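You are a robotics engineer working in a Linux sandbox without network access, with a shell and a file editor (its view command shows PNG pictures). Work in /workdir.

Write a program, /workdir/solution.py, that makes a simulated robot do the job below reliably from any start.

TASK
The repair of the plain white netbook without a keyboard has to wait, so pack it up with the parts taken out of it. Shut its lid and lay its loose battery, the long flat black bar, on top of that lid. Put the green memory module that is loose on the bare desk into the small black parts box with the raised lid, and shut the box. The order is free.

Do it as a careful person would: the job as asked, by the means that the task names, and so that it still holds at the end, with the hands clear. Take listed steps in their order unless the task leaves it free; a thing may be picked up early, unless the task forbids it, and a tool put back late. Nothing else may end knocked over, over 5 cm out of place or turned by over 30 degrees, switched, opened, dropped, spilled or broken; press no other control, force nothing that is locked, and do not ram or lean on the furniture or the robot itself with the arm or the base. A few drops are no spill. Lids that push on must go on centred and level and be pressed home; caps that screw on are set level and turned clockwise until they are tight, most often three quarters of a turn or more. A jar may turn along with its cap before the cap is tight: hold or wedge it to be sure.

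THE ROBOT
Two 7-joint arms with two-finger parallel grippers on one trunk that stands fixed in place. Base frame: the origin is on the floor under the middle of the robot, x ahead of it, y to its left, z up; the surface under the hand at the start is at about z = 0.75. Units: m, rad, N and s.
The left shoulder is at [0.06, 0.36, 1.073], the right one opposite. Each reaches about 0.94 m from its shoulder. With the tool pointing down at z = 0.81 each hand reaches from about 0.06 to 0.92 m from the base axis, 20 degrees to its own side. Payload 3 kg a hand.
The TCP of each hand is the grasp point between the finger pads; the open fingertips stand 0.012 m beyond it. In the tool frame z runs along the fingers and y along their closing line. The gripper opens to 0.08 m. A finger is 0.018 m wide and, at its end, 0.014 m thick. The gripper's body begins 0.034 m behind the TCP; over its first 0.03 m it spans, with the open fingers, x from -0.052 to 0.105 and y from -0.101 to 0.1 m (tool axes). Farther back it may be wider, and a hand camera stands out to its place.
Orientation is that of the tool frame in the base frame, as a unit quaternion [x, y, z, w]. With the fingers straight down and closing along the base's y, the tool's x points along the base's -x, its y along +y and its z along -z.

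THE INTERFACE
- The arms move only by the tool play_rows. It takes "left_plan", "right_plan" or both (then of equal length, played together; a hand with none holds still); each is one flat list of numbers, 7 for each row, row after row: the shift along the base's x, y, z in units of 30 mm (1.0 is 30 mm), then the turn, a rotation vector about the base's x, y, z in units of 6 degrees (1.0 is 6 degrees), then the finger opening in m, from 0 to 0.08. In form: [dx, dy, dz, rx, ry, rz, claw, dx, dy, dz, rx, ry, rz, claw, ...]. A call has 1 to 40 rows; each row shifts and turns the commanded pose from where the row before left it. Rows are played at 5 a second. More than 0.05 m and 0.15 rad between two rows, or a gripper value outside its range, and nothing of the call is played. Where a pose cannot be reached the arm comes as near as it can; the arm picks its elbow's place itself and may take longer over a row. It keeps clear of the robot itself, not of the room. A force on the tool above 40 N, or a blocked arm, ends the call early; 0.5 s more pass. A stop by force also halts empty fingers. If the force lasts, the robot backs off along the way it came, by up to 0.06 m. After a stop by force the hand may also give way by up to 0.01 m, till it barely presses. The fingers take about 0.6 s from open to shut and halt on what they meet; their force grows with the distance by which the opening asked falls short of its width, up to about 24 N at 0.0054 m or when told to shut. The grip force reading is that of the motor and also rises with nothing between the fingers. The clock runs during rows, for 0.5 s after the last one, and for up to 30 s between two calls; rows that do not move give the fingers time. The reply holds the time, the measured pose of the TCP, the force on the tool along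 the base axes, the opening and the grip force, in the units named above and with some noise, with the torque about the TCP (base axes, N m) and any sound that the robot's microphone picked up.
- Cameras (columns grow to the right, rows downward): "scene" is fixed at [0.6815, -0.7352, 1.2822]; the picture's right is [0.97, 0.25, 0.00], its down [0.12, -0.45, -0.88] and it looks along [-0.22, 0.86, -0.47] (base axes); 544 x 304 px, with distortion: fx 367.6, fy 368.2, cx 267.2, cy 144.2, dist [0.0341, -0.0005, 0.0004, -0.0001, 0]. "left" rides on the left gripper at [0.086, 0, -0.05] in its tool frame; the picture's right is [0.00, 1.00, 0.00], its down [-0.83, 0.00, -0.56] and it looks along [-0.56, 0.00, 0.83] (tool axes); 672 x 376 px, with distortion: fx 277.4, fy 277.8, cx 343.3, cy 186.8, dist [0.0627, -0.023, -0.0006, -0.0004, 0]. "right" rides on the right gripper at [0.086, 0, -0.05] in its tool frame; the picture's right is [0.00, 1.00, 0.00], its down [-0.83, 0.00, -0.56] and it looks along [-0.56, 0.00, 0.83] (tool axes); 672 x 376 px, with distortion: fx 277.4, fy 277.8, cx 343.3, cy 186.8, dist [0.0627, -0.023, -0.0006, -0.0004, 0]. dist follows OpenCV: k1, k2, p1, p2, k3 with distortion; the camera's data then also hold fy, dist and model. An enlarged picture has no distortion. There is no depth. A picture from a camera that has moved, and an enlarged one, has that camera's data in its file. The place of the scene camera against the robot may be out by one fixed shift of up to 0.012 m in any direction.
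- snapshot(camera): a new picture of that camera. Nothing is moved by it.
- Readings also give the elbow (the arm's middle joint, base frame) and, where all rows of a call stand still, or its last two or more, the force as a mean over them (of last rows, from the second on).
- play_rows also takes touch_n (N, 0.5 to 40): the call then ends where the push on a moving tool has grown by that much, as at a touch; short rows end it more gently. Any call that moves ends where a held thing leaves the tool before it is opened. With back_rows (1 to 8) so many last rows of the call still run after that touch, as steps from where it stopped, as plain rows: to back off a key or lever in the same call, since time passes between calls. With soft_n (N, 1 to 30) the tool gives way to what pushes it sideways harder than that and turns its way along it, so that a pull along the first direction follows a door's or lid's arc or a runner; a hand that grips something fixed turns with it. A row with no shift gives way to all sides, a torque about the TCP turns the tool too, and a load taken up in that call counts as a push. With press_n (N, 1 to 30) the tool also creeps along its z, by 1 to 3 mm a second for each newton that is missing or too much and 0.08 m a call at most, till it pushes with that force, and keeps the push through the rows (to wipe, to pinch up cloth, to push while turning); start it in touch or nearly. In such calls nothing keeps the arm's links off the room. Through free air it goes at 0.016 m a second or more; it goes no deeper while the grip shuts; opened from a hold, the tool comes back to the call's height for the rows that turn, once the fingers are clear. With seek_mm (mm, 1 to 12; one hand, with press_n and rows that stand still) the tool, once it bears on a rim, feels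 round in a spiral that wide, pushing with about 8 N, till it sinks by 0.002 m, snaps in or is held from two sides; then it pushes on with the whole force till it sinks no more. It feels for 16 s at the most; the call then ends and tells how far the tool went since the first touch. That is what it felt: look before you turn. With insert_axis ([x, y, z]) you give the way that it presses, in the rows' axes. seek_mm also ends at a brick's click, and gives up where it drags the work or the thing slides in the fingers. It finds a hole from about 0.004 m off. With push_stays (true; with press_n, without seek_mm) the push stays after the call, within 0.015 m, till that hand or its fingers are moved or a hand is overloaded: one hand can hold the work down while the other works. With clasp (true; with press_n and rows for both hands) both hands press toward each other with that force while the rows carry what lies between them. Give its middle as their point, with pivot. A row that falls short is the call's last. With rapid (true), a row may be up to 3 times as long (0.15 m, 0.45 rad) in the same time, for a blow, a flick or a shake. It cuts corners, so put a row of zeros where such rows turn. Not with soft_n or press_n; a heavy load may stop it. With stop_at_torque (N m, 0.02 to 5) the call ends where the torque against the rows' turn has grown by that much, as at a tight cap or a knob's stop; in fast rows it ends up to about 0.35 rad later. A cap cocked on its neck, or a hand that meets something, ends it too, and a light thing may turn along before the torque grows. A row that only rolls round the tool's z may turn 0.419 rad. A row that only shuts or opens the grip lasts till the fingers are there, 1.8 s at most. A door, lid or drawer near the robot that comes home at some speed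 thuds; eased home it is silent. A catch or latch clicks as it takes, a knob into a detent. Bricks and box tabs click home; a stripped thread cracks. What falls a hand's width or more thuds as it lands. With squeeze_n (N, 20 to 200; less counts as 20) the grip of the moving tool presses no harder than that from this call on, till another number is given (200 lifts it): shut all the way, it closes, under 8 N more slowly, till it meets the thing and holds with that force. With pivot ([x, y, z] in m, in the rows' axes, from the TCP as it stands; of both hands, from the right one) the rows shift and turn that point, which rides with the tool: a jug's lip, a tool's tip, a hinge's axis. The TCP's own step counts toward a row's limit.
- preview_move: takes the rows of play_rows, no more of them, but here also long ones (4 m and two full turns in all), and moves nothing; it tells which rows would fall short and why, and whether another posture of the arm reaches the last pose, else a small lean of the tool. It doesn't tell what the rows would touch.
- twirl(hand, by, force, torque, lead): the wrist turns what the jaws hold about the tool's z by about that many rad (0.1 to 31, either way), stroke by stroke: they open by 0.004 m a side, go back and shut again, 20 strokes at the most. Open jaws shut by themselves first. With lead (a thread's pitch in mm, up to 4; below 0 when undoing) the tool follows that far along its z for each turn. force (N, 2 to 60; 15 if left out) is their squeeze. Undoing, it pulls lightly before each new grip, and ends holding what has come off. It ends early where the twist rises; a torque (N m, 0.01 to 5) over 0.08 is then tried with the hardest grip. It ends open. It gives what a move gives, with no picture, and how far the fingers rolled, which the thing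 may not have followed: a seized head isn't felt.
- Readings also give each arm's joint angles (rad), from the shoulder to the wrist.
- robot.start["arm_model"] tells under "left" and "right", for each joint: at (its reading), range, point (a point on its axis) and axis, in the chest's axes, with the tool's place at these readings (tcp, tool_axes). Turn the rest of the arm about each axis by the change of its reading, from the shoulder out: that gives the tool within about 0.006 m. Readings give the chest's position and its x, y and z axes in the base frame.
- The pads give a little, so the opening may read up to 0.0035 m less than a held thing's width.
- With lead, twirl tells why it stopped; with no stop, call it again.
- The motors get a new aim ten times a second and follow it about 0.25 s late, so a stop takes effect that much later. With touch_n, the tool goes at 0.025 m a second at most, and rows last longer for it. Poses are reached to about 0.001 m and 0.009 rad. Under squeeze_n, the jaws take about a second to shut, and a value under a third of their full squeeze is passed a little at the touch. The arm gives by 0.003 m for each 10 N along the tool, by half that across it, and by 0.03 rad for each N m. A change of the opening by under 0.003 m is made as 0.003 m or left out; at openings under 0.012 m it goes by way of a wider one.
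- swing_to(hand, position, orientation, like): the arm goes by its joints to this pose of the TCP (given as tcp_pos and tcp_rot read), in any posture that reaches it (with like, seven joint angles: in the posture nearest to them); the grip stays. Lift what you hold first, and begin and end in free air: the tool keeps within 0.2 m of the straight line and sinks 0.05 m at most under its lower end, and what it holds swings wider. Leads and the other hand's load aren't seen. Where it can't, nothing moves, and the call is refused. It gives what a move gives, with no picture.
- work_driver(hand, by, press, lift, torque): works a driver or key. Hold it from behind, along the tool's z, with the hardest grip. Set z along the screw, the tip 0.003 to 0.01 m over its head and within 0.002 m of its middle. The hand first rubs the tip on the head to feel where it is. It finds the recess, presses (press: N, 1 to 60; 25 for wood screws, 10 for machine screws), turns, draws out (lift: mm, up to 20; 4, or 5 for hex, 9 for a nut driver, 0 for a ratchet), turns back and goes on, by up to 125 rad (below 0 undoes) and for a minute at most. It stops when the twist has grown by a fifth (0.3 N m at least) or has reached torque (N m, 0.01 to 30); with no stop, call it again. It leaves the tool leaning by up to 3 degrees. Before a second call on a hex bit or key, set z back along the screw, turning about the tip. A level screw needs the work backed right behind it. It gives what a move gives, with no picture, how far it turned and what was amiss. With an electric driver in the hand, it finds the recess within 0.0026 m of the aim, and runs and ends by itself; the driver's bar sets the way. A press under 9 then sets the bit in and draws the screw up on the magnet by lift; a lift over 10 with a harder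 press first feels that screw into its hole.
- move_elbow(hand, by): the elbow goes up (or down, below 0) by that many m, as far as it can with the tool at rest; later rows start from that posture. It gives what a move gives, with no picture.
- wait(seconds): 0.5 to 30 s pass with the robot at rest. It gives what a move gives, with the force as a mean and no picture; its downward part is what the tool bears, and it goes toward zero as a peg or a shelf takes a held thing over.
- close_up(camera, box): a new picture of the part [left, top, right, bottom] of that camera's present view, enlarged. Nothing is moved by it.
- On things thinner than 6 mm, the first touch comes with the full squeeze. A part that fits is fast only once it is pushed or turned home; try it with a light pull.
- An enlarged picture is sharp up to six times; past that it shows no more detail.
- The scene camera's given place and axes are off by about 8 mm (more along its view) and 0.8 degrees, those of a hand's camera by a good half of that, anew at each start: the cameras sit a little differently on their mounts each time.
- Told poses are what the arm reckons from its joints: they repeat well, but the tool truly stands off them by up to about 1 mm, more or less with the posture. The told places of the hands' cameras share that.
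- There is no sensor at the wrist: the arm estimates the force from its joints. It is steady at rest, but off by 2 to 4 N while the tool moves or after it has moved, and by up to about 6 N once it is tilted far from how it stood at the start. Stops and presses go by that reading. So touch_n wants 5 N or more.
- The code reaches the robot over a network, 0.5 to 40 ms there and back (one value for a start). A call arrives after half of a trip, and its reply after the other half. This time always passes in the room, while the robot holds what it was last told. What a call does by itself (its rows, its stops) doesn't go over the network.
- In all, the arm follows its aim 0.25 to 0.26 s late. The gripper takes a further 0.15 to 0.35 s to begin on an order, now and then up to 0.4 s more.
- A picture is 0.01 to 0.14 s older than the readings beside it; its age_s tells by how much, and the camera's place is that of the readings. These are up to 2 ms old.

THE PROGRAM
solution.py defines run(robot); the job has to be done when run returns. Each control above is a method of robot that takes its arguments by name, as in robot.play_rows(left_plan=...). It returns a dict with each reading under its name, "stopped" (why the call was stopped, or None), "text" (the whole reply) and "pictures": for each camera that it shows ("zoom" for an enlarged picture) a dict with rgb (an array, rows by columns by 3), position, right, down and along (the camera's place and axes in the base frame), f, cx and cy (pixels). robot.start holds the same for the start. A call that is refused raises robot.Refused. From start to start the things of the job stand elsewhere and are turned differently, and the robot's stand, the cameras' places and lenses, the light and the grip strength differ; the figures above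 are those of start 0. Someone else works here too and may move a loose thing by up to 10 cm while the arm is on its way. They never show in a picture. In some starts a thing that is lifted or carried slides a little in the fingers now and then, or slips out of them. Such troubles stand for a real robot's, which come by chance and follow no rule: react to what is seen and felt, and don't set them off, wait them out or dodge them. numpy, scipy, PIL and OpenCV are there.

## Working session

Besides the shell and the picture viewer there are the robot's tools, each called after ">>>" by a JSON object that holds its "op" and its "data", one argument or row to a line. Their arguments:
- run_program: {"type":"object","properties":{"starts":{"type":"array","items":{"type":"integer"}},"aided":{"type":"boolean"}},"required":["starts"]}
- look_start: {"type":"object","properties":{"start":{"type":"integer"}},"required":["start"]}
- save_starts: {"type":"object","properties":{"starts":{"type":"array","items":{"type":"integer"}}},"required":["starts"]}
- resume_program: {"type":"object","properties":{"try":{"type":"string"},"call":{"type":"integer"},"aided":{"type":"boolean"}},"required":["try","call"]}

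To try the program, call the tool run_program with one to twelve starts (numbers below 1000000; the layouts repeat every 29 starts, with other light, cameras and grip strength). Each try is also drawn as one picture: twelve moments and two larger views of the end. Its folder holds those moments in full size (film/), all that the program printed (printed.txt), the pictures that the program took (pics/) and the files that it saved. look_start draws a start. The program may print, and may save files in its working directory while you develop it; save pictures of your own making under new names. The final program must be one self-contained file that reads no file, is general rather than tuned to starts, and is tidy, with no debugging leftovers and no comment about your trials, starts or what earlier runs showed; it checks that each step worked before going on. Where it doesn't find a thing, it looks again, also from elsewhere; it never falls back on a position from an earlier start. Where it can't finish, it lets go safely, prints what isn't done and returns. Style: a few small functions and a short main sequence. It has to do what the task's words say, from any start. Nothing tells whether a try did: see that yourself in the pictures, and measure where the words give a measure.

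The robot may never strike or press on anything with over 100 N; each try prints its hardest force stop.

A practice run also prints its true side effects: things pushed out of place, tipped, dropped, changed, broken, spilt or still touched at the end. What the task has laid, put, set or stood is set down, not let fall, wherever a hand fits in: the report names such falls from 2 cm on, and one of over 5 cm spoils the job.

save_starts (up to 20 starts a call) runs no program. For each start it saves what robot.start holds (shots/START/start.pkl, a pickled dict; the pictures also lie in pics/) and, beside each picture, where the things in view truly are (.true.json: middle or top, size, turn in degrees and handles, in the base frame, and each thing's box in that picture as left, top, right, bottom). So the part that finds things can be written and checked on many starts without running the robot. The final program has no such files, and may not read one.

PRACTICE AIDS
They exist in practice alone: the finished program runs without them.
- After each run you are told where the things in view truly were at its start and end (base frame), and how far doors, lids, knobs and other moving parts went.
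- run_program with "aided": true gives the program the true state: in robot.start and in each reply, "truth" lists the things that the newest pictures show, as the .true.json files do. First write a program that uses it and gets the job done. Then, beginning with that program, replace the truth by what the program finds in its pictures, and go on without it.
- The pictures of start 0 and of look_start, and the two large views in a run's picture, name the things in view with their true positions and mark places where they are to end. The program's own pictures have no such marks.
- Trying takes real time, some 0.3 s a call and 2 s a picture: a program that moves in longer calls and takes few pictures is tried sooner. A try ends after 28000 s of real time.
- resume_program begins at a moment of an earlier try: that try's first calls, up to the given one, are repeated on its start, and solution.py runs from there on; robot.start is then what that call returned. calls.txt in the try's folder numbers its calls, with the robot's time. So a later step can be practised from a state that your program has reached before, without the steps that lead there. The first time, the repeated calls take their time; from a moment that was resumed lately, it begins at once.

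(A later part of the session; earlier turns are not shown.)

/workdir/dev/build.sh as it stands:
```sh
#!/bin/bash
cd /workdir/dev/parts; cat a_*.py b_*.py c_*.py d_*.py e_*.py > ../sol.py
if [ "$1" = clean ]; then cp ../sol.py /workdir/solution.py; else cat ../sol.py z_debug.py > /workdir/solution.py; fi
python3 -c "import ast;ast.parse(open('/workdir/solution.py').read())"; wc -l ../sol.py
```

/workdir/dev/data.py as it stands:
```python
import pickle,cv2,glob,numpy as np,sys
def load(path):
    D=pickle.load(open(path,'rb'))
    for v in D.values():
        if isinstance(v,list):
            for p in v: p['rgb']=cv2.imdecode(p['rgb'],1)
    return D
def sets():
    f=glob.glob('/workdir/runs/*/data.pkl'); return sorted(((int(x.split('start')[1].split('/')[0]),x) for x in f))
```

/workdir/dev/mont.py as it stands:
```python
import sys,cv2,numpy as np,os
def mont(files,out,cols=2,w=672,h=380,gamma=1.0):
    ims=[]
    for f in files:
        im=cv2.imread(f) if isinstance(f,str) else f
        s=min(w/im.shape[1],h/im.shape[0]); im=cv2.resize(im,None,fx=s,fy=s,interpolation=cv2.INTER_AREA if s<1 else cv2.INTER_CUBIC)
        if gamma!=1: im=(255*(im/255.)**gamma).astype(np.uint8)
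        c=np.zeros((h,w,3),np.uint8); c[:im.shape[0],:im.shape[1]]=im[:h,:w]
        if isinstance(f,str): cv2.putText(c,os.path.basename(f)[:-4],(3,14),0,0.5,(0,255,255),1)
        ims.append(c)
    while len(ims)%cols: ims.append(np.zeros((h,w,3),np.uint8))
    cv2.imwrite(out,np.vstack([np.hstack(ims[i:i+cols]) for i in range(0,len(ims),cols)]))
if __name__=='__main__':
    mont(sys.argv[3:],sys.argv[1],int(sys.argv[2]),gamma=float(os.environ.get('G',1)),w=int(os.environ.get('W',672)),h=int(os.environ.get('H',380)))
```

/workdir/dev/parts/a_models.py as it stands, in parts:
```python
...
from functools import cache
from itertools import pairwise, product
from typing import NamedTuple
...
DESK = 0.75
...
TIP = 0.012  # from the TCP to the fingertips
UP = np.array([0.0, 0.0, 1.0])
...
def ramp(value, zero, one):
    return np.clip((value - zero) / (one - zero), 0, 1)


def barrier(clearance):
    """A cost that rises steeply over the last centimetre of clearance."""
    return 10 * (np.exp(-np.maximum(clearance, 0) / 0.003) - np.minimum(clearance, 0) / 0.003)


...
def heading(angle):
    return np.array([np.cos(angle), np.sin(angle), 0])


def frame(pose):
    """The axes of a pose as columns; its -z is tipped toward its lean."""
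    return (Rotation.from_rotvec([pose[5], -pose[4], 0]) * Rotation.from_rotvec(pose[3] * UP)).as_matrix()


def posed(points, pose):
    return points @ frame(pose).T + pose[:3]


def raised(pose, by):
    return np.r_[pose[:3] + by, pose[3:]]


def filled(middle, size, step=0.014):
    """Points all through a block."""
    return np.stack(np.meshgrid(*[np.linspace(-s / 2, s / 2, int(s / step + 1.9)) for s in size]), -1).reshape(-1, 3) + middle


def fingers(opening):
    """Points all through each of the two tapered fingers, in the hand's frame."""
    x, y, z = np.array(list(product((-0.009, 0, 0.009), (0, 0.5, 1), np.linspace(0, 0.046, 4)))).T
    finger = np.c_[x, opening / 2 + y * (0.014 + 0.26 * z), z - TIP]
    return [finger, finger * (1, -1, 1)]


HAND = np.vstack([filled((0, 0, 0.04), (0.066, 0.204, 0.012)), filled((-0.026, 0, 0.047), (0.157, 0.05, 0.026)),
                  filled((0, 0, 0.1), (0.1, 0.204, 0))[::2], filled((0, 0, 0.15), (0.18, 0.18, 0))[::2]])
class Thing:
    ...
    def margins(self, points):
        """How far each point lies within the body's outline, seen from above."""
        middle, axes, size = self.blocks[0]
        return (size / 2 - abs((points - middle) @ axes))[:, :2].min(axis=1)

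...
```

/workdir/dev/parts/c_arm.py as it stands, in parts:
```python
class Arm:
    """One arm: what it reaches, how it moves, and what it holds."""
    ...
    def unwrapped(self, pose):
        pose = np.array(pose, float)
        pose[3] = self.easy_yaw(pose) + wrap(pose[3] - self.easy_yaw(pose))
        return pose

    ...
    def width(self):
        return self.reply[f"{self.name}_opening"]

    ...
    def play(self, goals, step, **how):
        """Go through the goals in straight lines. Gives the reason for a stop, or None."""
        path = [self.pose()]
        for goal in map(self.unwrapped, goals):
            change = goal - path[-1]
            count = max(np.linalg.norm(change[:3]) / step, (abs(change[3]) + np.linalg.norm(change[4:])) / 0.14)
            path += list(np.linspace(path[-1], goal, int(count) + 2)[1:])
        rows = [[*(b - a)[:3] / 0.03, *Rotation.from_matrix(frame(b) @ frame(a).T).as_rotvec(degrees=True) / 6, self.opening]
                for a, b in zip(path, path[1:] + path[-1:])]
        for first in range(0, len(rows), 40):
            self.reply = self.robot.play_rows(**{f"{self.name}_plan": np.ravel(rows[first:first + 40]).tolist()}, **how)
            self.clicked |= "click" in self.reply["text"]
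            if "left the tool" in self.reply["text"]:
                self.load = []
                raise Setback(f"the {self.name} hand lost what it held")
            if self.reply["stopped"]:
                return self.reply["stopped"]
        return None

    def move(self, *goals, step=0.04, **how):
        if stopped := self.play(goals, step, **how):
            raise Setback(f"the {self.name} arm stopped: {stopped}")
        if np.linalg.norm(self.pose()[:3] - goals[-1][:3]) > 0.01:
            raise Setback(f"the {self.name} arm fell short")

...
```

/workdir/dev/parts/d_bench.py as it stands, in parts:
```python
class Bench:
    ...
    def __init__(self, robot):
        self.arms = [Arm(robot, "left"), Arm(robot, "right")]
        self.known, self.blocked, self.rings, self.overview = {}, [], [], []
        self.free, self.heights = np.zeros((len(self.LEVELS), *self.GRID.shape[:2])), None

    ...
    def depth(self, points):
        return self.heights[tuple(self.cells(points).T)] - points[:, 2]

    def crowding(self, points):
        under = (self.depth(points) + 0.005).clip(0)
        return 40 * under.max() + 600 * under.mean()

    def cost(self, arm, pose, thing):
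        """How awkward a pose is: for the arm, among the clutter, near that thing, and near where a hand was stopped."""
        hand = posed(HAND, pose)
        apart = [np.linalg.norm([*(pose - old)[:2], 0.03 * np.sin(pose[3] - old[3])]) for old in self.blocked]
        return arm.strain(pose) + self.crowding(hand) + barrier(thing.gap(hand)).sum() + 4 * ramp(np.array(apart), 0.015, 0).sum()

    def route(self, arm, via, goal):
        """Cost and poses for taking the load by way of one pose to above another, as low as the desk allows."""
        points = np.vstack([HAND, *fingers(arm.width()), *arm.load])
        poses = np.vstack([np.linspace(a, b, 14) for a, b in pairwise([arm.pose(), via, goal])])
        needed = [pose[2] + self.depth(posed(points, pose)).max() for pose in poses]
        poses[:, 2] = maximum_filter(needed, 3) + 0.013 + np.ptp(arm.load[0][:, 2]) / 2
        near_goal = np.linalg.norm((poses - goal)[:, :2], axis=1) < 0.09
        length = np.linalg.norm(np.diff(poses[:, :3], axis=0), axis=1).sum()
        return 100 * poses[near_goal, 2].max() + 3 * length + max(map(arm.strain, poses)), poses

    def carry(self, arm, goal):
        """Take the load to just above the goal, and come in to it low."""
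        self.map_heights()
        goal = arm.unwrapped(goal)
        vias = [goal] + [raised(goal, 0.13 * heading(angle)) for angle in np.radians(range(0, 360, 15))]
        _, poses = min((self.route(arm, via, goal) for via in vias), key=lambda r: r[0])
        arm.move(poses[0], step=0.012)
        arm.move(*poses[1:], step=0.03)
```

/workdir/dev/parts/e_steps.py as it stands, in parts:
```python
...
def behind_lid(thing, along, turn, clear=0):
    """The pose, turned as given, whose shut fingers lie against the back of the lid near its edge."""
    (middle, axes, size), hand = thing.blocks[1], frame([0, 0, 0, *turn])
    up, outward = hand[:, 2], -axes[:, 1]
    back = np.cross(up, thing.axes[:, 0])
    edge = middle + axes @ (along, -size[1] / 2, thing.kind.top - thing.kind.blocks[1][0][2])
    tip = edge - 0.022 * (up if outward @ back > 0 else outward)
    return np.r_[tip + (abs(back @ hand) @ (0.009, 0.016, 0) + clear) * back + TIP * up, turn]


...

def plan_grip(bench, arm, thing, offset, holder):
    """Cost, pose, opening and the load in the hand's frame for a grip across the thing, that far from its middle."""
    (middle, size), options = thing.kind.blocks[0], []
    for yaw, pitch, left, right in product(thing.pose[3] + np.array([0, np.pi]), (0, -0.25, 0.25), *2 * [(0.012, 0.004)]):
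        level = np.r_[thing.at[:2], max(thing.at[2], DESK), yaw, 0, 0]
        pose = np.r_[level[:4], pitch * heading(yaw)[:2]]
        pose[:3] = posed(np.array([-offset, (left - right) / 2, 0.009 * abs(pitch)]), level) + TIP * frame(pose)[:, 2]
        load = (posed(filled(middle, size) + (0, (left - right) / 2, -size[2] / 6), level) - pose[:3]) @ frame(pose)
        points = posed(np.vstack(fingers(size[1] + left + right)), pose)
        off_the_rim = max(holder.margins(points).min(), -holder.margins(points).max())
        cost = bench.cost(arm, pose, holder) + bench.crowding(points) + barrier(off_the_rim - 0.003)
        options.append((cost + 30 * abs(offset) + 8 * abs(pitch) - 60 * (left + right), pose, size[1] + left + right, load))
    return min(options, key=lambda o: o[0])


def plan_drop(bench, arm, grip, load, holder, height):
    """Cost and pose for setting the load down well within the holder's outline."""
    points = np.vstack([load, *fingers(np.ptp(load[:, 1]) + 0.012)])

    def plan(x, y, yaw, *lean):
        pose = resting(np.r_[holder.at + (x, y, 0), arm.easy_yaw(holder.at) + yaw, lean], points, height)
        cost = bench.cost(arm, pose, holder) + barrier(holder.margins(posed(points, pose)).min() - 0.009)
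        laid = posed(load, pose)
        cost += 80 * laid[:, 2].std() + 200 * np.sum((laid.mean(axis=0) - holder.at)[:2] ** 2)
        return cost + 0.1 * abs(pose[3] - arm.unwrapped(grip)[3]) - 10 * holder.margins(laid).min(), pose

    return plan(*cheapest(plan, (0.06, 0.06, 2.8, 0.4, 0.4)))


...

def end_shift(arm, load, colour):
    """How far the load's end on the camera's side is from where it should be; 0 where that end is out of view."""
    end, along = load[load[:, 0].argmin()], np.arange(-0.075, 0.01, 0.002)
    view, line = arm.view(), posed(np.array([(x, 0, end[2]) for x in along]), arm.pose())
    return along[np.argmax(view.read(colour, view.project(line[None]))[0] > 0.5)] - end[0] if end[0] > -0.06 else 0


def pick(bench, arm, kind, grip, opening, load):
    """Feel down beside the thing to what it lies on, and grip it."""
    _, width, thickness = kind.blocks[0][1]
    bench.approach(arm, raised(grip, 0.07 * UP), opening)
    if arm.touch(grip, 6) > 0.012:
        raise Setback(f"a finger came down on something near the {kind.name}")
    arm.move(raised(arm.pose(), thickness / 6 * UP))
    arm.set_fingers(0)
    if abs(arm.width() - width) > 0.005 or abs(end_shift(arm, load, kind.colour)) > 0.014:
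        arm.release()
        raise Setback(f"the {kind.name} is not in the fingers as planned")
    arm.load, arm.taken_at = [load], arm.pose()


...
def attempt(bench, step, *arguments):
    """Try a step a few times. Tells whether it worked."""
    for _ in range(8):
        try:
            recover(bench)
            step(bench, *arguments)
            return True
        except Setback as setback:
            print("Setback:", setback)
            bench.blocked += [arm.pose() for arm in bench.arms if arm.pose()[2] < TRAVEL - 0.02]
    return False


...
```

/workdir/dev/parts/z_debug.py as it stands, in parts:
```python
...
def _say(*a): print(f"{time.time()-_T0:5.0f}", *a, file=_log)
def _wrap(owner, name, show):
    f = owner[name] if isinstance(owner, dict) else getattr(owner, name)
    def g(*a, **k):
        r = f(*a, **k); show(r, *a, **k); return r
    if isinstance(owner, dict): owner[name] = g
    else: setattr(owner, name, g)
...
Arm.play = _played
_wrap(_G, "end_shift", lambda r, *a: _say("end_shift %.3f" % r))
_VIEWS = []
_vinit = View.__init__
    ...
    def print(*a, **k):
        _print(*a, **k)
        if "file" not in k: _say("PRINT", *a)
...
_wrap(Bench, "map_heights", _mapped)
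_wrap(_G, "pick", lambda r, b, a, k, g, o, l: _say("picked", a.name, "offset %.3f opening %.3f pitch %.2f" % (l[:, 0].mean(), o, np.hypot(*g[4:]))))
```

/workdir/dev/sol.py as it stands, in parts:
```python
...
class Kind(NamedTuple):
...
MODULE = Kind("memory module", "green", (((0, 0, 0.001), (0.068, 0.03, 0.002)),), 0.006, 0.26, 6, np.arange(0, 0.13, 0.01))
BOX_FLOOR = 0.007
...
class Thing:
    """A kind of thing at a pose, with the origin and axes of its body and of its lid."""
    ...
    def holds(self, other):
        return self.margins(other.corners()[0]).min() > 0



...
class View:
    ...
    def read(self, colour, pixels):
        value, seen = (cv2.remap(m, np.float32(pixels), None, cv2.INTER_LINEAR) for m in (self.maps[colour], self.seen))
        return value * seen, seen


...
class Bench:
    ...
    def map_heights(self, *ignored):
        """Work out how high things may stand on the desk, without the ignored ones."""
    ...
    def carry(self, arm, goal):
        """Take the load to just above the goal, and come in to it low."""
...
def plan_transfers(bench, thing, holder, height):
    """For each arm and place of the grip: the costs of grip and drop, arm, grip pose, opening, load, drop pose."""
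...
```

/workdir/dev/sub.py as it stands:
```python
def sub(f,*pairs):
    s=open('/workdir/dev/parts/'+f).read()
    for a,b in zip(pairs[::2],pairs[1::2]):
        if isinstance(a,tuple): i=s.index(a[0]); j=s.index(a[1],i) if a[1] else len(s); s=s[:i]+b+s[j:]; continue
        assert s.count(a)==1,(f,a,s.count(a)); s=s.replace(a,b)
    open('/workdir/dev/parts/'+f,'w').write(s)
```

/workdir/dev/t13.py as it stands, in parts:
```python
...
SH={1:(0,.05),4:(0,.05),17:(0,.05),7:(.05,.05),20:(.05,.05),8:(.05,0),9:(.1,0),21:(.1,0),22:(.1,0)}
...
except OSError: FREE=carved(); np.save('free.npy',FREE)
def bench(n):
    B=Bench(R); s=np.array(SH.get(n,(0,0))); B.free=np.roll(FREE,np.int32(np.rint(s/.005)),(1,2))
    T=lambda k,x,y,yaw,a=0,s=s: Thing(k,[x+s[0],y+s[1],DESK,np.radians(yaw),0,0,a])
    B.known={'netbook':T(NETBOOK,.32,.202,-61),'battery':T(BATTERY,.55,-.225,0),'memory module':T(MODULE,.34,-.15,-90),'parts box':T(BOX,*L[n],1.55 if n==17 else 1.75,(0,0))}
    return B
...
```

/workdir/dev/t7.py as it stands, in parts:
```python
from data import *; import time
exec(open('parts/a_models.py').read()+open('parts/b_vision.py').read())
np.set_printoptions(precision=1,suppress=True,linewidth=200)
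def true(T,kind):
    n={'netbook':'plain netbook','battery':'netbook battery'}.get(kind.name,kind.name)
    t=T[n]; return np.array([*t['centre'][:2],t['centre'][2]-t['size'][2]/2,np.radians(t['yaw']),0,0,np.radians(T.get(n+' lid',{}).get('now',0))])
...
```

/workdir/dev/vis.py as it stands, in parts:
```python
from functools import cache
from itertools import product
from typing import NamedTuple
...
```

View /workdir/view/m.png

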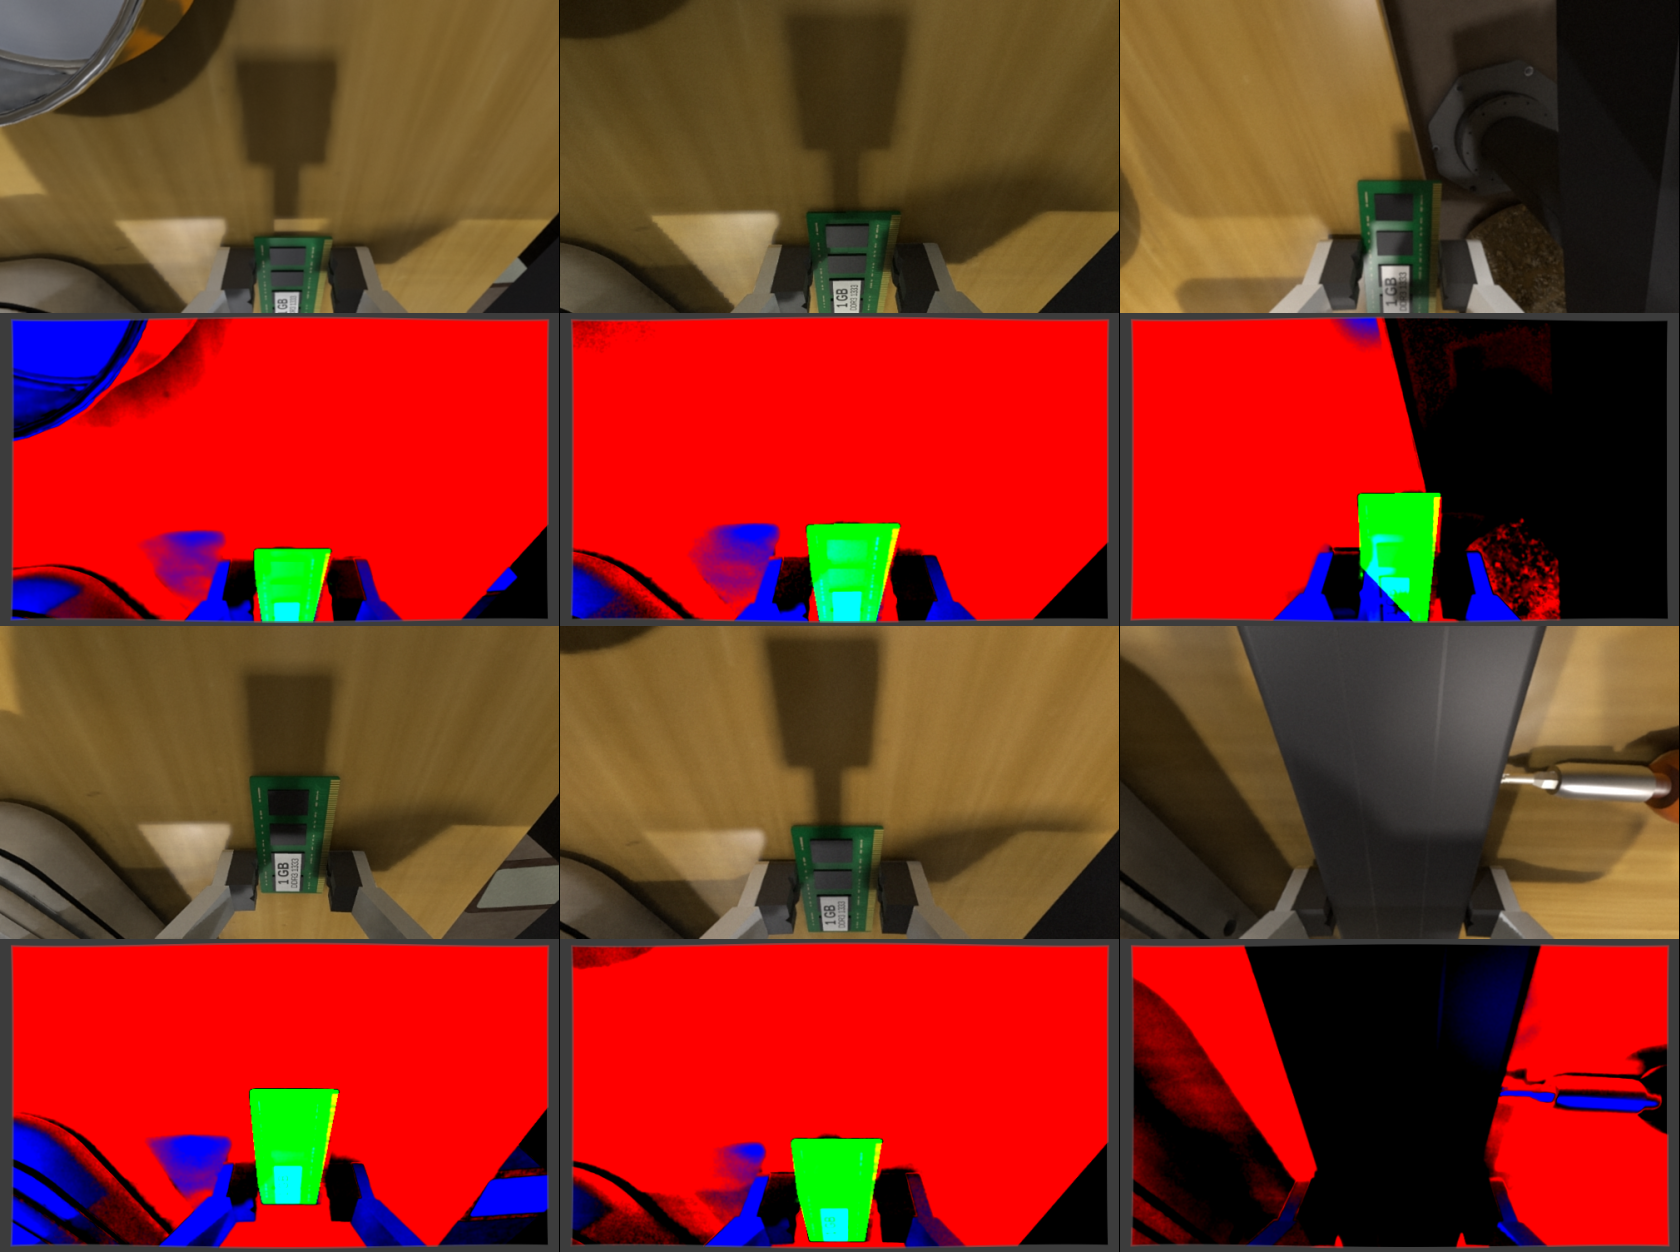

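```bash
cd /workdir/dev; python3 - <<'EOF'
from sub import sub
sub('e_steps.py',
 ('def plan_grip','def plan_drop'),'''def plan_grip(bench, arm, thing, offset, holder):
    """Cost, pose, opening and the load in the hand's frame for a grip across the thing, that far from its middle.

    In a tight place the hand may pitch, or come down askew so that the shutting fingers turn the thing.
    """
    (middle, size), options = thing.kind.blocks[0], []
    skews = np.linspace(-0.8, 0.8, 7) * (1 - abs(offset) / (size[0] / 2 - 0.012))
    for yaw, skew, pitch, left, right in product(thing.pose[3] + np.array([0, np.pi]), skews, (0, -0.2, 0.2, -0.4, 0.4),
                                                 (0.012, 0.004), (0.012, 0.004)):
        opening = size[1] / np.cos(skew) + 0.018 * abs(np.tan(skew)) + left + right
        spot = [*thing.at[:2], max(thing.at[2], DESK)] - offset * heading(yaw) + (left - right) / 2 * heading(yaw + skew + np.pi / 2)
        pose = np.r_[spot, yaw + skew, pitch * heading(yaw + skew)[:2]]
        load = posed(filled(middle, size) + (offset, 0, 0), [*pose[:4], 0, 0])
        pose[:3] += TIP * frame(pose)[:, 2] + 0.009 * abs(pitch) * UP
        points = posed(np.vstack(fingers(opening)), pose)
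        off_the_rim = max(holder.margins(points).min(), -holder.margins(points).max())
        cost = bench.cost(arm, pose, holder) + bench.crowding(points) + barrier(off_the_rim - 0.003)
        cost += 30 * abs(offset) + 8 * abs(pitch) + 4 * abs(skew) - 60 * (left + right)
        options.append((cost, pose, opening, (load - pose[:3]) @ frame(pose)))
    return min((option for option in options if option[2] <= 0.08), key=lambda o: o[0])


''',
 ('def end_shift','def pick'),'',
 '''    _, width, thickness = kind.blocks[0][1]
''','',
 '''    arm.move(raised(arm.pose(), thickness / 6 * UP))
''','',
 '''    if abs(arm.width() - width) > 0.005 or abs(end_shift(arm, load, kind.colour)) > 0.014:
''','''    if abs(arm.width() - np.ptp(load[:, 1])) > 0.005:
''',
 'is not in the fingers as planned','is not in the fingers',
 'tip = edge - 0.022 * (up','tip = edge - 0.125 * size[1] * (up',
 'except Setback as setback:','except (Setback, bench.robot.Refused) as setback:')
sub('d_bench.py',
 'self.arms = [Arm(robot, "left"), Arm(robot, "right")]','self.robot, self.arms = robot, [Arm(robot, "left"), Arm(robot, "right")]',
 '+ 4 * ramp(np.array(apart)','+ 8 * ramp(np.array(apart)',
 'poses = np.vstack([np.linspace(a, b, 14) for a, b in pairwise([arm.pose(), via, goal])])','poses = np.vstack([np.linspace(arm.pose(), via, 15, endpoint=False), np.linspace(via, goal, 8), goal])',
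 'vias = [goal] + [raised(goal, 0.13 * heading(angle)) for angle in np.radians(range(0, 360, 15))]','vias = [raised(goal, away * heading(angle)) for away in (0.06, 0.1, 0.14) for angle in np.radians(range(0, 360, 15))]',
 'arm.move(*poses[1:], step=0.03)','arm.move(*poses[1:])')
sub('a_models.py','from itertools import pairwise, product','from itertools import product')
sub('z_debug.py','''_wrap(_G, "end_shift", lambda r, *a: _say("end_shift %.3f" % r))
''','','"offset %.3f opening %.3f pitch %.2f" % (l[:, 0].mean(), o, np.hypot(*g[4:]))','"offset %.3f opening %.3f pitch %.2f" % (l[:, 0].mean(), o, np.hypot(*g[4:])), "skew %.2f" % ((g[3] - b.known[k.name].pose[3] + np.pi / 2) % np.pi - np.pi / 2)')
EOF
./build.sh; python3 - <<'EOF'
import json
for f in ('scene','left','right'):
  import glob
  p=sorted(glob.glob(f'/workdir/shots/0/**/*{f}*.true.json',recursive=True))[0]
  for t in json.load(open(p))['things']:
    if 'size' in t and f=='scene': print(t['name'],t['centre'],t['size'],t['yaw'],t['foot_top_z'])
EOF
```

```text
677 ../sol.py
netbook battery [0.55, -0.225, 0.759] [0.188, 0.046, 0.018] 0.0 [0.75, 0.768]
plain netbook [0.32, 0.202, 0.761] [0.266, 0.184, 0.022] -61.0 [0.75, 0.772]
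memory module [0.34, -0.15, 0.752] [0.068, 0.03, 0.003] -90.0 [0.75, 0.753]
parts box [0.734, -0.015, 0.765] [0.136, 0.11, 0.03] 65.0 [0.75, 0.78]
wire loop [0.688, -0.158, 0.752] [0.044, 0.051, 0.006] -90.0 [0.749, 0.755]
cross bit [0.58, -0.265, 0.758] [0.004, 0.004, 0.028] -90.0 [0.755, 0.761]
stickered netbook top cover [0.493, -0.033, 0.765] [0.266, 0.19, 0.021] -80.0 [0.755, 0.776]
```

```bash
cd /workdir/dev; python3 - <<'EOF'
import json,glob
seen={}
for n in (0,2,3,5,6,10,11,12,13,14,15,16,18,19):
  for p in glob.glob(f'/workdir/shots/{n}/**/*.true.json',recursive=True):
    for t in json.load(open(p))['things']:
      if 'size' in t: seen.setdefault(t['name'],(t['centre'],t['size'],t['yaw'],t.get('foot_top_z')))
for k,v in seen.items(): print(k,*v)
EOF
python3 - <<'EOF'
import pickle,numpy as np
M=pickle.load(open('/workdir/runs/016_start406/maps.pkl','rb'))[4]
np.set_printoptions(linewidth=250)
xs=np.arange(0.1,1.15,.005); ys=np.arange(-.6,.6,.005)
print('    ',' '.join('%2d'%abs(round(y*100)) for y in ys[70:150:2]))
for i in range(96,170,3): print('%.3f'%xs[i],' '.join('%2d'%round(v/10) if v else ' .' for v in M[i,70:150:2]))
EOF
```

```text
netbook battery [0.55, -0.225, 0.759] [0.188, 0.046, 0.018] 0.0 [0.75, 0.768]
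plain netbook [0.32, 0.202, 0.761] [0.266, 0.184, 0.022] -61.0 [0.75, 0.772]
memory module [0.34, -0.15, 0.752] [0.068, 0.03, 0.003] -90.0 [0.75, 0.753]
parts box [0.734, -0.015, 0.765] [0.136, 0.11, 0.03] 65.0 [0.75, 0.78]
wire loop [0.688, -0.158, 0.752] [0.044, 0.051, 0.006] -90.0 [0.749, 0.755]
cross bit [0.58, -0.265, 0.758] [0.004, 0.004, 0.028] -90.0 [0.755, 0.761]
stickered netbook top cover [0.493, -0.033, 0.765] [0.266, 0.19, 0.021] -80.0 [0.755, 0.776]
cd radio [0.682, 0.232, 0.806] [0.298, 0.228, 0.112] -90.0 [0.75, 0.862]
stickered netbook [0.505, -0.031, 0.762] [0.266, 0.214, 0.024] -80.0 [0.75, 0.774]
bench power supply [0.755, -0.362, 0.792] [0.381, 0.197, 0.085] -91.0 [0.75, 0.835]
precision screwdriver [0.58, -0.334, 0.761] [0.024, 0.024, 0.133] -90.0 [0.746, 0.776]
plain netbook top cover [0.315, 0.199, 0.765] [0.266, 0.174, 0.021] -61.0 [0.755, 0.776]
touchpad connector strip [0.374, 0.434, 0.75] [0.053, 0.008, 0.001] -38.0 [0.75, 0.751]
     25 24 23 22 21 20 19 18 17 16 15 14 13 12 11 10  9  8  7  6  5  4  3  2  1  0  1  2  3  4  5  6  7  8  9 10 11 12 13 14
0.580  .  .  .  .  .  .  .  .  .  1  4  4  4  4  4  4  4  4  4  4  4  4  4  4  4  4  4  4  4  4  4  4  4  4  4  4  4  3  1  .
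0.595  .  .  .  .  .  .  .  .  .  .  4  4  4  4  4  4  4  4  4  4  4  4  4  4  4  3  3  2  1  1  .  3  3  3  3  3  2  3  7  8
0.610  .  .  .  .  .  .  .  .  .  .  4  4  4  4  4  4  4  4  3  1  .  .  .  .  .  .  .  .  .  .  .  .  .  .  .  2  8 12 12 12
0.625  .  .  .  .  .  .  .  .  .  .  .  2  4  4  4  3  .  .  .  .  .  .  .  .  .  .  .  .  .  .  .  .  .  .  5  9 13 13 13 13
0.640  .  .  .  .  .  .  .  .  .  .  .  .  .  .  .  .  .  .  .  .  .  .  .  .  .  .  .  .  .  .  .  .  .  .  8 13 13 13 13 13
0.655  .  .  .  .  2  2  .  .  .  .  .  .  .  .  .  .  .  .  .  .  .  .  .  .  .  .  .  .  .  .  .  .  .  .  9 13 13 13 13 13
0.670  .  .  .  4  5  5  5  5  .  .  .  .  .  .  .  .  .  .  .  .  .  .  .  .  .  .  .  .  .  .  .  .  .  4  8 11 13 13 13 13
0.685  7  7  6  7  7  7  6  6  4  .  .  .  .  .  .  .  .  .  .  .  .  .  .  .  .  .  .  .  .  .  .  .  .  .  . 12 12 12 11 10
0.700 10 10 10 10  8  7  7  6  4  .  .  .  .  .  .  .  .  .  .  .  .  .  .  .  .  .  .  .  .  .  .  .  .  .  . 12 12 12 11 10
0.715 13 13 12 12 12 12  7  5  .  .  .  .  .  .  .  .  .  .  .  .  .  .  .  .  .  .  .  .  .  .  .  .  .  . 11 12 11 11 11 10
0.730 13 13 13 13 13 12  3  .  .  .  .  .  .  .  .  .  .  .  .  .  .  .  .  .  .  .  .  .  .  .  .  .  .  .  9 11 11 11 11 11
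0.745 13 13 13 13 13 12  .  .  .  .  .  .  .  .  .  .  .  .  .  .  .  .  .  .  .  .  .  .  .  .  .  .  .  .  .  7 10 10 11 11
0.760 13 13 13 13 13 12  2  .  .  .  .  .  .  .  .  .  .  .  .  .  .  .  .  .  .  .  .  .  .  .  .  .  .  .  .  .  4  9 11 11
0.775 13 13 13 13 13 12  5  .  .  .  .  .  .  .  .  .  .  .  .  .  .  .  .  .  .  .  .  .  .  .  .  .  .  .  .  .  .  .  1  9
0.790 12 12 12 12 12 12  9  2  .  .  .  .  .  .  .  .  .  .  .  .  .  .  .  .  .  .  .  .  .  .  .  .  .  .  .  .  .  .  .  .
0.805 11 11 11 11 11 11 10  6  .  .  .  .  .  .  .  .  .  .  .  .  .  .  .  .  .  .  .  .  .  .  .  .  .  .  .  .  .  .  .  .
0.820 10 10 10 10 10  9  8  7  .  .  .  .  .  .  .  .  .  .  .  .  .  .  .  .  .  .  .  .  .  .  .  .  .  .  .  .  .  .  .  .
0.835  8  8  8  7  6  6  6  6  .  .  .  .  .  .  .  .  .  .  .  .  .  .  .  .  .  .  .  .  .  .  .  .  .  .  .  .  .  .  .  .
0.850  2  3  4  4  5  5  5  5  .  .  .  .  .  .  .  .  .  .  .  .  .  .  .  .  .  .  .  .  .  .  .  .  .  .  .  .  .  .  .  .
0.865  .  1  2  3  3  3  2  1  .  .  .  .  .  .  .  .  .  .  .  .  .  .  .  .  .  .  .  .  .  .  .  .  .  .  .  .  .  .  .  .
0.880  1  1  1  1  1  1  1  .  .  .  .  .  .  .  .  .  .  .  .  .  .  .  .  .  .  .  .  .  .  .  .  .  .  .  .  .  .  .  .  .
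0.895  .  .  .  .  .  .  .  .  .  .  .  .  .  .  .  .  .  .  .  .  .  .  .  .  .  .  .  .  .  .  .  .  .  .  .  .  .  .  .  .
0.910  .  .  .  .  .  .  .  .  .  .  .  .  .  .  .  .  .  .  .  .  .  .  .  .  .  .  .  .  .  .  .  .  .  .  .  .  .  .  .  .
0.925  .  .  .  .  .  .  .  .  .  .  .  .  .  .  .  .  .  .  .  .  .  .  .  .  .  .  .  .  .  .  .  .  .  .  .  .  .  .  .  .
0.940  .  .  .  .  .  .  .  .  .  .  .  .  .  .  .  .  .  .  .  .  .  .  .  .  .  .  .  .  .  .  .  .  .  .  .  .  .  .  .  .
```

```bash
cd /workdir/dev; cat > t16.py <<'EOF'
# offline: how often can a module that slips on the way be picked up again
from t13 import *
def truth_gap(P,h,s):
    Q=P-np.r_[s,0]
    def blk(c,size,yaw): return np.linalg.norm((abs((Q-c)@frame([0,0,0,np.radians(yaw),0,0]))-np.array(size)/2).clip(0),axis=1).min()
    g=min(blk((.502,-.031,.769),(.266,.2,.038),-80),blk((.755,-.362,.792),(.335,.135,.085),-91),blk((.68,-.195,.755),(.04,.04,.012),0),blk((.83,-.195,.755),(.04,.04,.012),0))
    r=np.hypot((Q[:,0]-.682)/.114,(Q[:,1]-.232)/.149); g=min(g,np.hypot(((r-1)*.13).clip(0),(Q[:,2]-.862).clip(0)).min())
    m,a,z=h.blocks[1]; g=min(g,np.linalg.norm((abs((P-m)@a)-z/2).clip(0),axis=1).min())
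    mar=h.margins(P); g=min(g,np.hypot((abs(mar-.001)-.001).clip(0),(P[:,2]-.78).clip(0)).min())
    return g
FULL=np.vstack([filled((0,0,.06),(.062,.2,.05),.008),filled((-.026,0,.05),(.157,.045,.03),.008)])
def settle(xy,yaw,h,s):
    net=Thing(Kind('n','',(((0,0,0),(.266,.2,.038)),),0,0,0),[.502+s[0],-.031+s[1],DESK,np.radians(-80),0,0,0]); psu=Thing(Kind('n','',(((0,0,0),(.335,.135,.038)),),0,0,0),[.755+s[0],-.362+s[1],DESK,np.radians(-91),0,0,0])
    c=np.r_[xy,DESK][None]
    if net.margins(c)[0]>0.003: return np.r_[xy,.788]
    if psu.margins(c)[0]>0.003: return np.r_[xy,.835]
    inside=h.margins(c)[0]>0; pts=filled(0,(.068,.03,0),.006)@frame([0,0,0,yaw,0,0]).T
    for r in np.arange(0,.06,.003):
        for a in np.random.permutation(16)*np.pi/8:
            P=pts+c+r*heading(a)
            if (h.margins(P).min()>.004 if inside else max(h.margins(P).max(),net.margins(P).max(),psu.margins(P).max())<-.002): return np.r_[xy+r*heading(a)[:2],DESK+.007*inside]
    return np.r_[xy,DESK]
np.random.seed(1); tot=[]
for n in range(int(sys.argv[1]),29,2):
    B=bench(n); s=np.array(SH.get(n,(0,0))); t,h=B.known['memory module'],B.known['parts box']
    c,arm,grip,op,load,drop=min(plan_transfers(B,t,h,BOX_FLOOR),key=lambda p:sum(p[0]))
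    arm.pose=lambda: arm.unwrapped(grip); arm.width=lambda: .03; arm.load=[load]; P=[]; arm.move=lambda *g,**k: P.extend(g); B.carry(arm,drop)
    rows=[]
    for a,b in zip(P,P[1:]):
        d=b-a; k=int(max(np.linalg.norm(d[:3])/.04,(abs(d[3])+np.linalg.norm(d[4:]))/.14))+1; rows+=list(np.linspace(a,b,k+1)[1:])
    k=int((P[-1][2]-drop[2])/.005); rows+=[raised(drop,z*UP) for z in np.linspace(P[-1][2]-drop[2],0,k)]
    line=''; bad=0
    for p in rows:
        L=posed(load,p); fall=L[:,2].mean()-.757
        if L[:,0].mean()<.56+s[0]: continue
        yaw=p[3]+np.random.randn()*.25; at=settle(L.mean(axis=0)[:2]+np.random.randn(2)*.012,yaw,h,s); m=Thing(MODULE,[*at,yaw,0,0,0])
        if h.holds(m) and fall<.048: line+='_'; continue
        B.known['memory module']=m; B.map_heights(m,h)
        cost,pose,opening,_=min((plan_grip(B,a,m,o,h) for a in B.arms for o in np.array([0,-1,1,-2,2])*.0097),key=lambda g:g[0])
        g=min(truth_gap(posed(FULL,pose),h,s),truth_gap(posed(np.vstack(fingers(opening)),pose),h,s))
        ok=g>.002; bad+=not ok; line+=('i' if ok else 'I') if h.holds(m) else ('o' if ok else 'O')
        tot.append((n,cost,g,h.holds(m),*at,yaw))
    print(f'{n:2d} rows {len(rows)} bad {bad} top {max(posed(load,p)[:,2].mean() for p in P)-DESK:.3f} via {np.linalg.norm((P[15]-drop)[:2]):.2f} {np.degrees(np.arctan2(*(P[15]-drop)[1::-1])):4.0f} {line}',flush=True)
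np.save(f'mc{sys.argv[1]}.npy',np.array(tot,float))
EOF
export OMP_NUM_THREADS=1 OPENBLAS_NUM_THREADS=1; (python3 t16.py 0 > mc0.txt 2>&1 &); timeout 570 python3 t16.py 1 > mc1.txt 2>&1; cat mc0.txt mc1.txt | sort -n
```

```text
 0 rows 33 bad 6 top 0.109 via 0.10 -120 OoOoooOOOO____________
 1 rows 44 bad 4 top 0.078 via 0.06  180 OOOooooooooO_________________
 2 rows 45 bad 9 top 0.105 via 0.10  150 OOoooooOOOoOOOI____________
 3 rows 31 bad 6 top 0.108 via 0.14 -135 OOOOooOoO____________
 4 rows 30 bad 5 top 0.075 via 0.10 -150 OOOOoO______________
 5 rows 30 bad 4 top 0.080 via 0.14 -165 OOOOoo____________
 6 rows 34 bad 13 top 0.156 via 0.10  -75 ooOOOOOOOOOOOIIi__________
 7 rows 30 bad 11 top 0.111 via 0.06 -165 OOOoOIIIIIiiIIii_____
 8 rows 30 bad 10 top 0.099 via 0.14 -150 OOOoOOooOIIiIiI______
 9 rows 30 bad 11 top 0.099 via 0.06  180 OOOOOiIIiIIiIIi______
10 rows 31 bad 8 top 0.080 via 0.06 -165 OOOOoooIiIIiiIiii______
11 rows 30 bad 4 top 0.072 via 0.14 -150 OOOOoooo____________
12 rows 30 bad 3 top 0.075 via 0.14 -165 OOOoooooo___________
13 rows 31 bad 9 top 0.112 via 0.10 -135 OOooOOOOIII___________
14 rows 32 bad 12 top 0.118 via 0.14  -75 oOOooOOOOOOOOII__________
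15 rows 35 bad 15 top 0.153 via 0.10  -90 OOOOOOOOOOIIIIIi__________
16 rows 30 bad 6 top 0.072 via 0.14 -150 OOOOOoooO___________
17 rows 33 bad 13 top 0.155 via 0.14   75 OOooOOOOOOOOOIIi__________
18 rows 44 bad 3 top 0.071 via 0.06  165 OOOoooooooooooo________________
19 rows 31 bad 7 top 0.101 via 0.14 -165 OOoOooOOOI___________
20 rows 30 bad 15 top 0.099 via 0.06 -150 OOOOIIIIIIIIIII______
21 rows 30 bad 8 top 0.099 via 0.06 -150 OOOOOIIIiiiiiii______
22 rows 31 bad 6 top 0.099 via 0.10  165 OOOOOO______________
23 rows 34 bad 11 top 0.155 via 0.10  -60 OOOOOOOOOoOO_____________
24 rows 31 bad 3 top 0.074 via 0.06 -150 OOOoooo________________
25 rows 30 bad 7 top 0.080 via 0.10  180 OOOOOOO_____________
27 rows 44 bad 8 top 0.086 via 0.14  165 OOOOooooooooOOOI_________
```

```bash
cd /workdir/dev; sed -i 's/truth_gap(posed(np.vstack(fingers(opening)),pose),h,s))/truth_gap(posed(np.vstack(fingers(opening)),pose)+.003*UP,h,s))/' t16.py; python3 - <<'EOF'
import numpy as np,pickle
from t13 import *
B=bench(7); B.map_heights(); 
ims=[]
from mont import mont
for n in (0,7,9,20,6,15):
    B=bench(n); B.map_heights(); ims.append(cv2.resize(cv2.applyColorMap(np.uint8(np.clip((B.heights-DESK)/.13,0,1)*255),cv2.COLORMAP_TURBO)[::-1,::-1],None,fx=2,fy=2,interpolation=0))
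mont(ims,'/workdir/view/m.png',3,480,420)
EOF
```

```text
(no output)
```

View /workdir/view/m.png

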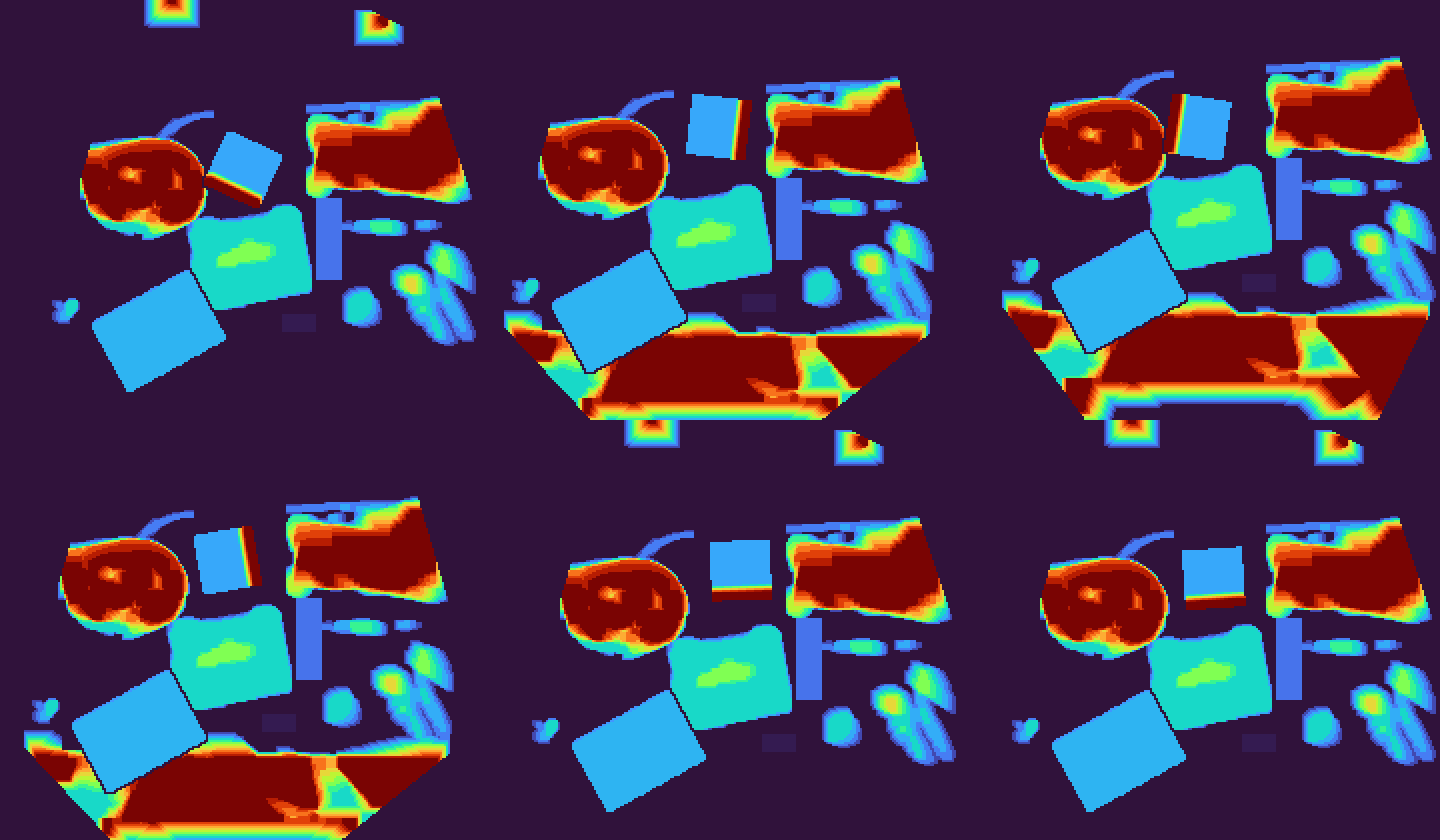

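```bash
cd /workdir/dev; python3 - <<'EOF'
from sub import sub
sub('d_bench.py',
'np.linspace(via, goal, 8), goal])','np.linspace(via, goal, 8)])',
'arm.move(*poses[1:])','arm.move(*poses[1:], raised(goal, min(poses[-1, 2] - goal[2], 0.03) * UP))')
s=open('t13.py').read()
s=s.replace("def bench(n):","FREE[:,178:]=0\ndef bench(n):")
open('t13.py','w').write(s)
EOF
./build.sh; export OMP_NUM_THREADS=1 OPENBLAS_NUM_THREADS=1; (python3 t16.py 0 > mc0.txt 2>&1 &); timeout 575 python3 t16.py 1 > mc1.txt 2>&1; cat mc0.txt mc1.txt | sort -n
```

```text
677 ../sol.py
 0 rows 32 bad 4 top 0.109 via 0.10 -120 ooooooOOOO___________
 1 rows 44 bad 1 top 0.078 via 0.06  180 oooooooooooO_________________
 2 rows 44 bad 5 top 0.105 via 0.10  150 oooooooOoOoOOiI___________
 3 rows 30 bad 3 top 0.108 via 0.14 -135 oooOooOoO___________
 4 rows 30 bad 3 top 0.075 via 0.10 -150 oOoooOO_____________
 5 rows 29 bad 1 top 0.080 via 0.14 -165 ooooOoo__________
 6 rows 33 bad 11 top 0.156 via 0.10  -75 oooOOOOOOOOOOOii_________
 7 rows 30 bad 7 top 0.083 via 0.06  180 oOOOOIIiIiiiii_______
 8 rows 30 bad 8 top 0.098 via 0.14 -150 ooOoooOOOOIII_______
 9 rows 30 bad 5 top 0.080 via 0.06  180 oooOOOiIIiiii_______
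10 rows 30 bad 3 top 0.080 via 0.06 -165 ooOooooIiIiiiii_______
11 rows 29 bad 2 top 0.072 via 0.14 -150 ooOoOooo___________
12 rows 29 bad 1 top 0.075 via 0.14 -165 ooOoooo____________
13 rows 30 bad 8 top 0.112 via 0.10 -135 oooOOOOOIII__________
14 rows 31 bad 11 top 0.118 via 0.14  -75 ooooOOOOOOOOOII_________
15 rows 34 bad 11 top 0.153 via 0.10  -90 oooOOOOOOOOIIIii_________
16 rows 29 bad 2 top 0.072 via 0.14 -150 ooOOoo_____________
17 rows 32 bad 14 top 0.155 via 0.14   75 ooOOOOOOOOOOOIII_________
18 rows 44 bad 0 top 0.071 via 0.06  165 oooooooooooooooo_______________
19 rows 31 bad 7 top 0.101 via 0.14 -165 ooOOooOOOIO__________
20 rows 30 bad 11 top 0.096 via 0.06 -150 oOoOIIIIIIIIiI_______
21 rows 30 bad 4 top 0.079 via 0.06 -150 ooOoOIIiiiiii_______
22 rows 29 bad 3 top 0.080 via 0.10  165 ooOOoO_____________
23 rows 33 bad 8 top 0.155 via 0.10  -60 oooOOOOOOoOO____________
24 rows 30 bad 3 top 0.074 via 0.06 -150 oooOooOO______________
25 rows 29 bad 5 top 0.080 via 0.10  180 ooOOOOO____________
27 rows 44 bad 3 top 0.086 via 0.14  165 ooooooooooooOOoI_________
```

```bash
cd /workdir/dev; python3 - <<'EOF'
from sub import sub
sub('a_models.py','def filled(','''def line(poses, step):
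    """The straight lines through the poses, in steps no longer than that."""
    path = [poses[0]]
    for goal in poses[1:]:
        change = goal - path[-1]
        count = max(np.linalg.norm(change[:3]) / step, (abs(change[3]) + np.linalg.norm(change[4:])) / 0.14)
        path += list(np.linspace(path[-1], goal, int(count) + 2)[1:])
    return path


def filled(''')
sub('c_arm.py',('        path = [self.pose()]','        rows ='),'''        path = line([self.pose(), *map(self.unwrapped, goals)], step)
''')
sub('d_bench.py',('    def route(',None),'''    def route(self, arm, via, goal):
        """Cost and poses for taking the load by way of one pose to just above another, as low as the desk allows."""
        points = np.vstack([HAND, *fingers(arm.width()), *arm.load])
        poses = np.array(line([arm.pose(), via, goal], 0.032))
        needed = [pose[2] + self.depth(posed(points, pose)).max() for pose in poses]
        poses[:, 2] = maximum_filter(needed, 3) + 0.013 + np.ptp(arm.load[0][:, 2]) / 2
        poses = np.vstack([poses, raised(goal, 0.03 * UP)])
        lengths = np.linalg.norm(np.diff(poses[:, :3], axis=0), axis=1)
        return lengths @ (5 + 30 * ramp(poses[:-1, 2] - goal[2], 0.04, 0.1)) + max(map(arm.strain, poses)), poses

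    def carry(self, arm, goal):
        """Take the load to just above the goal, by a way on which it is seldom high."""
        self.map_heights()
        goal = arm.unwrapped(goal)
        vias = [raised(goal, away * heading(angle)) for away in (0.07, 0.12, 0.18) for angle in np.radians(range(0, 360, 15))]
        _, poses = min((self.route(arm, via, goal) for via in [goal, *vias]), key=lambda r: r[0])
        arm.move(poses[0], step=0.012)
        arm.move(*poses[1:], step=0.045)


''')
s=open('t16.py').read()
s=s.replace("np.linalg.norm(d[:3])/.04,","np.linalg.norm(d[:3])/.045,").replace(" via {np.linalg.norm((P[15]-drop)[:2]):.2f} {np.degrees(np.arctan2(*(P[15]-drop)[1::-1])):4.0f}"," via {np.degrees(np.arctan2(*(P[-4]-drop)[1::-1])):4.0f}")
open('t16.py','w').write(s)
EOF
./build.sh; export OMP_NUM_THREADS=1 OPENBLAS_NUM_THREADS=1; (python3 t16.py 0 > mc0.txt 2>&1 &); timeout 575 python3 t16.py 1 > mc1.txt 2>&1; sleep 20; cat mc0.txt mc1.txt | sort -n
```

```text
683 ../sol.py
 0 rows 25 bad 2 top 0.108 via -120 ooooOOi_________
 1 rows 33 bad 0 top 0.075 via -120 ooooooooooo__o_________
 2 rows 28 bad 4 top 0.107 via  150 ooooOoOOI_________
 3 rows 25 bad 3 top 0.096 via -120 oooOOO___________
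 4 rows 24 bad 4 top 0.075 via -150 oOOoOI__________
 5 rows 23 bad 0 top 0.066 via -150 ooooo_________
 6 rows 29 bad 7 top 0.158 via -120 ooooOoOOOIIIi________
 7 rows 24 bad 7 top 0.084 via  180 oOOOOIIiI_______
 8 rows 25 bad 8 top 0.089 via -150 ooOOOOIIII_______
 9 rows 22 bad 3 top 0.068 via -135 oOOoIii_______
10 rows 25 bad 4 top 0.069 via -120 ooOoooOIIii_______
11 rows 24 bad 2 top 0.071 via -150 ooOoooO_________
12 rows 23 bad 0 top 0.065 via -150 ooooo_o_________
13 rows 27 bad 6 top 0.113 via -120 oooOoOOOII_________
14 rows 28 bad 8 top 0.116 via  -90 oooOOOOOOIIi________
15 rows 27 bad 6 top 0.126 via -105 oooOOOOIIii________
16 rows 24 bad 0 top 0.073 via -135 oooooo__________
17 rows 30 bad 5 top 0.162 via -150 oooooOoOOIiiI_______
18 rows 35 bad 1 top 0.078 via  165 oooooooooooo_O__________
19 rows 25 bad 2 top 0.080 via -168 oOOoooo__________
20 rows 23 bad 6 top 0.098 via -150 ooOOIIII_______
21 rows 23 bad 2 top 0.072 via -150 oooooIiI_______
22 rows 22 bad 4 top 0.074 via -150 oOOIIii_______
23 rows 28 bad 7 top 0.139 via  -90 oooOOOOOII_________
24 rows 25 bad 4 top 0.074 via -150 oOOOooO__________
25 rows 23 bad 3 top 0.078 via -167 ooOOO__________
26 rows 27 bad 0 top 0.068 via -169 ooooooo__iii_______
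27 rows 30 bad 3 top 0.091 via  165 ooooooooOIIi_______
```

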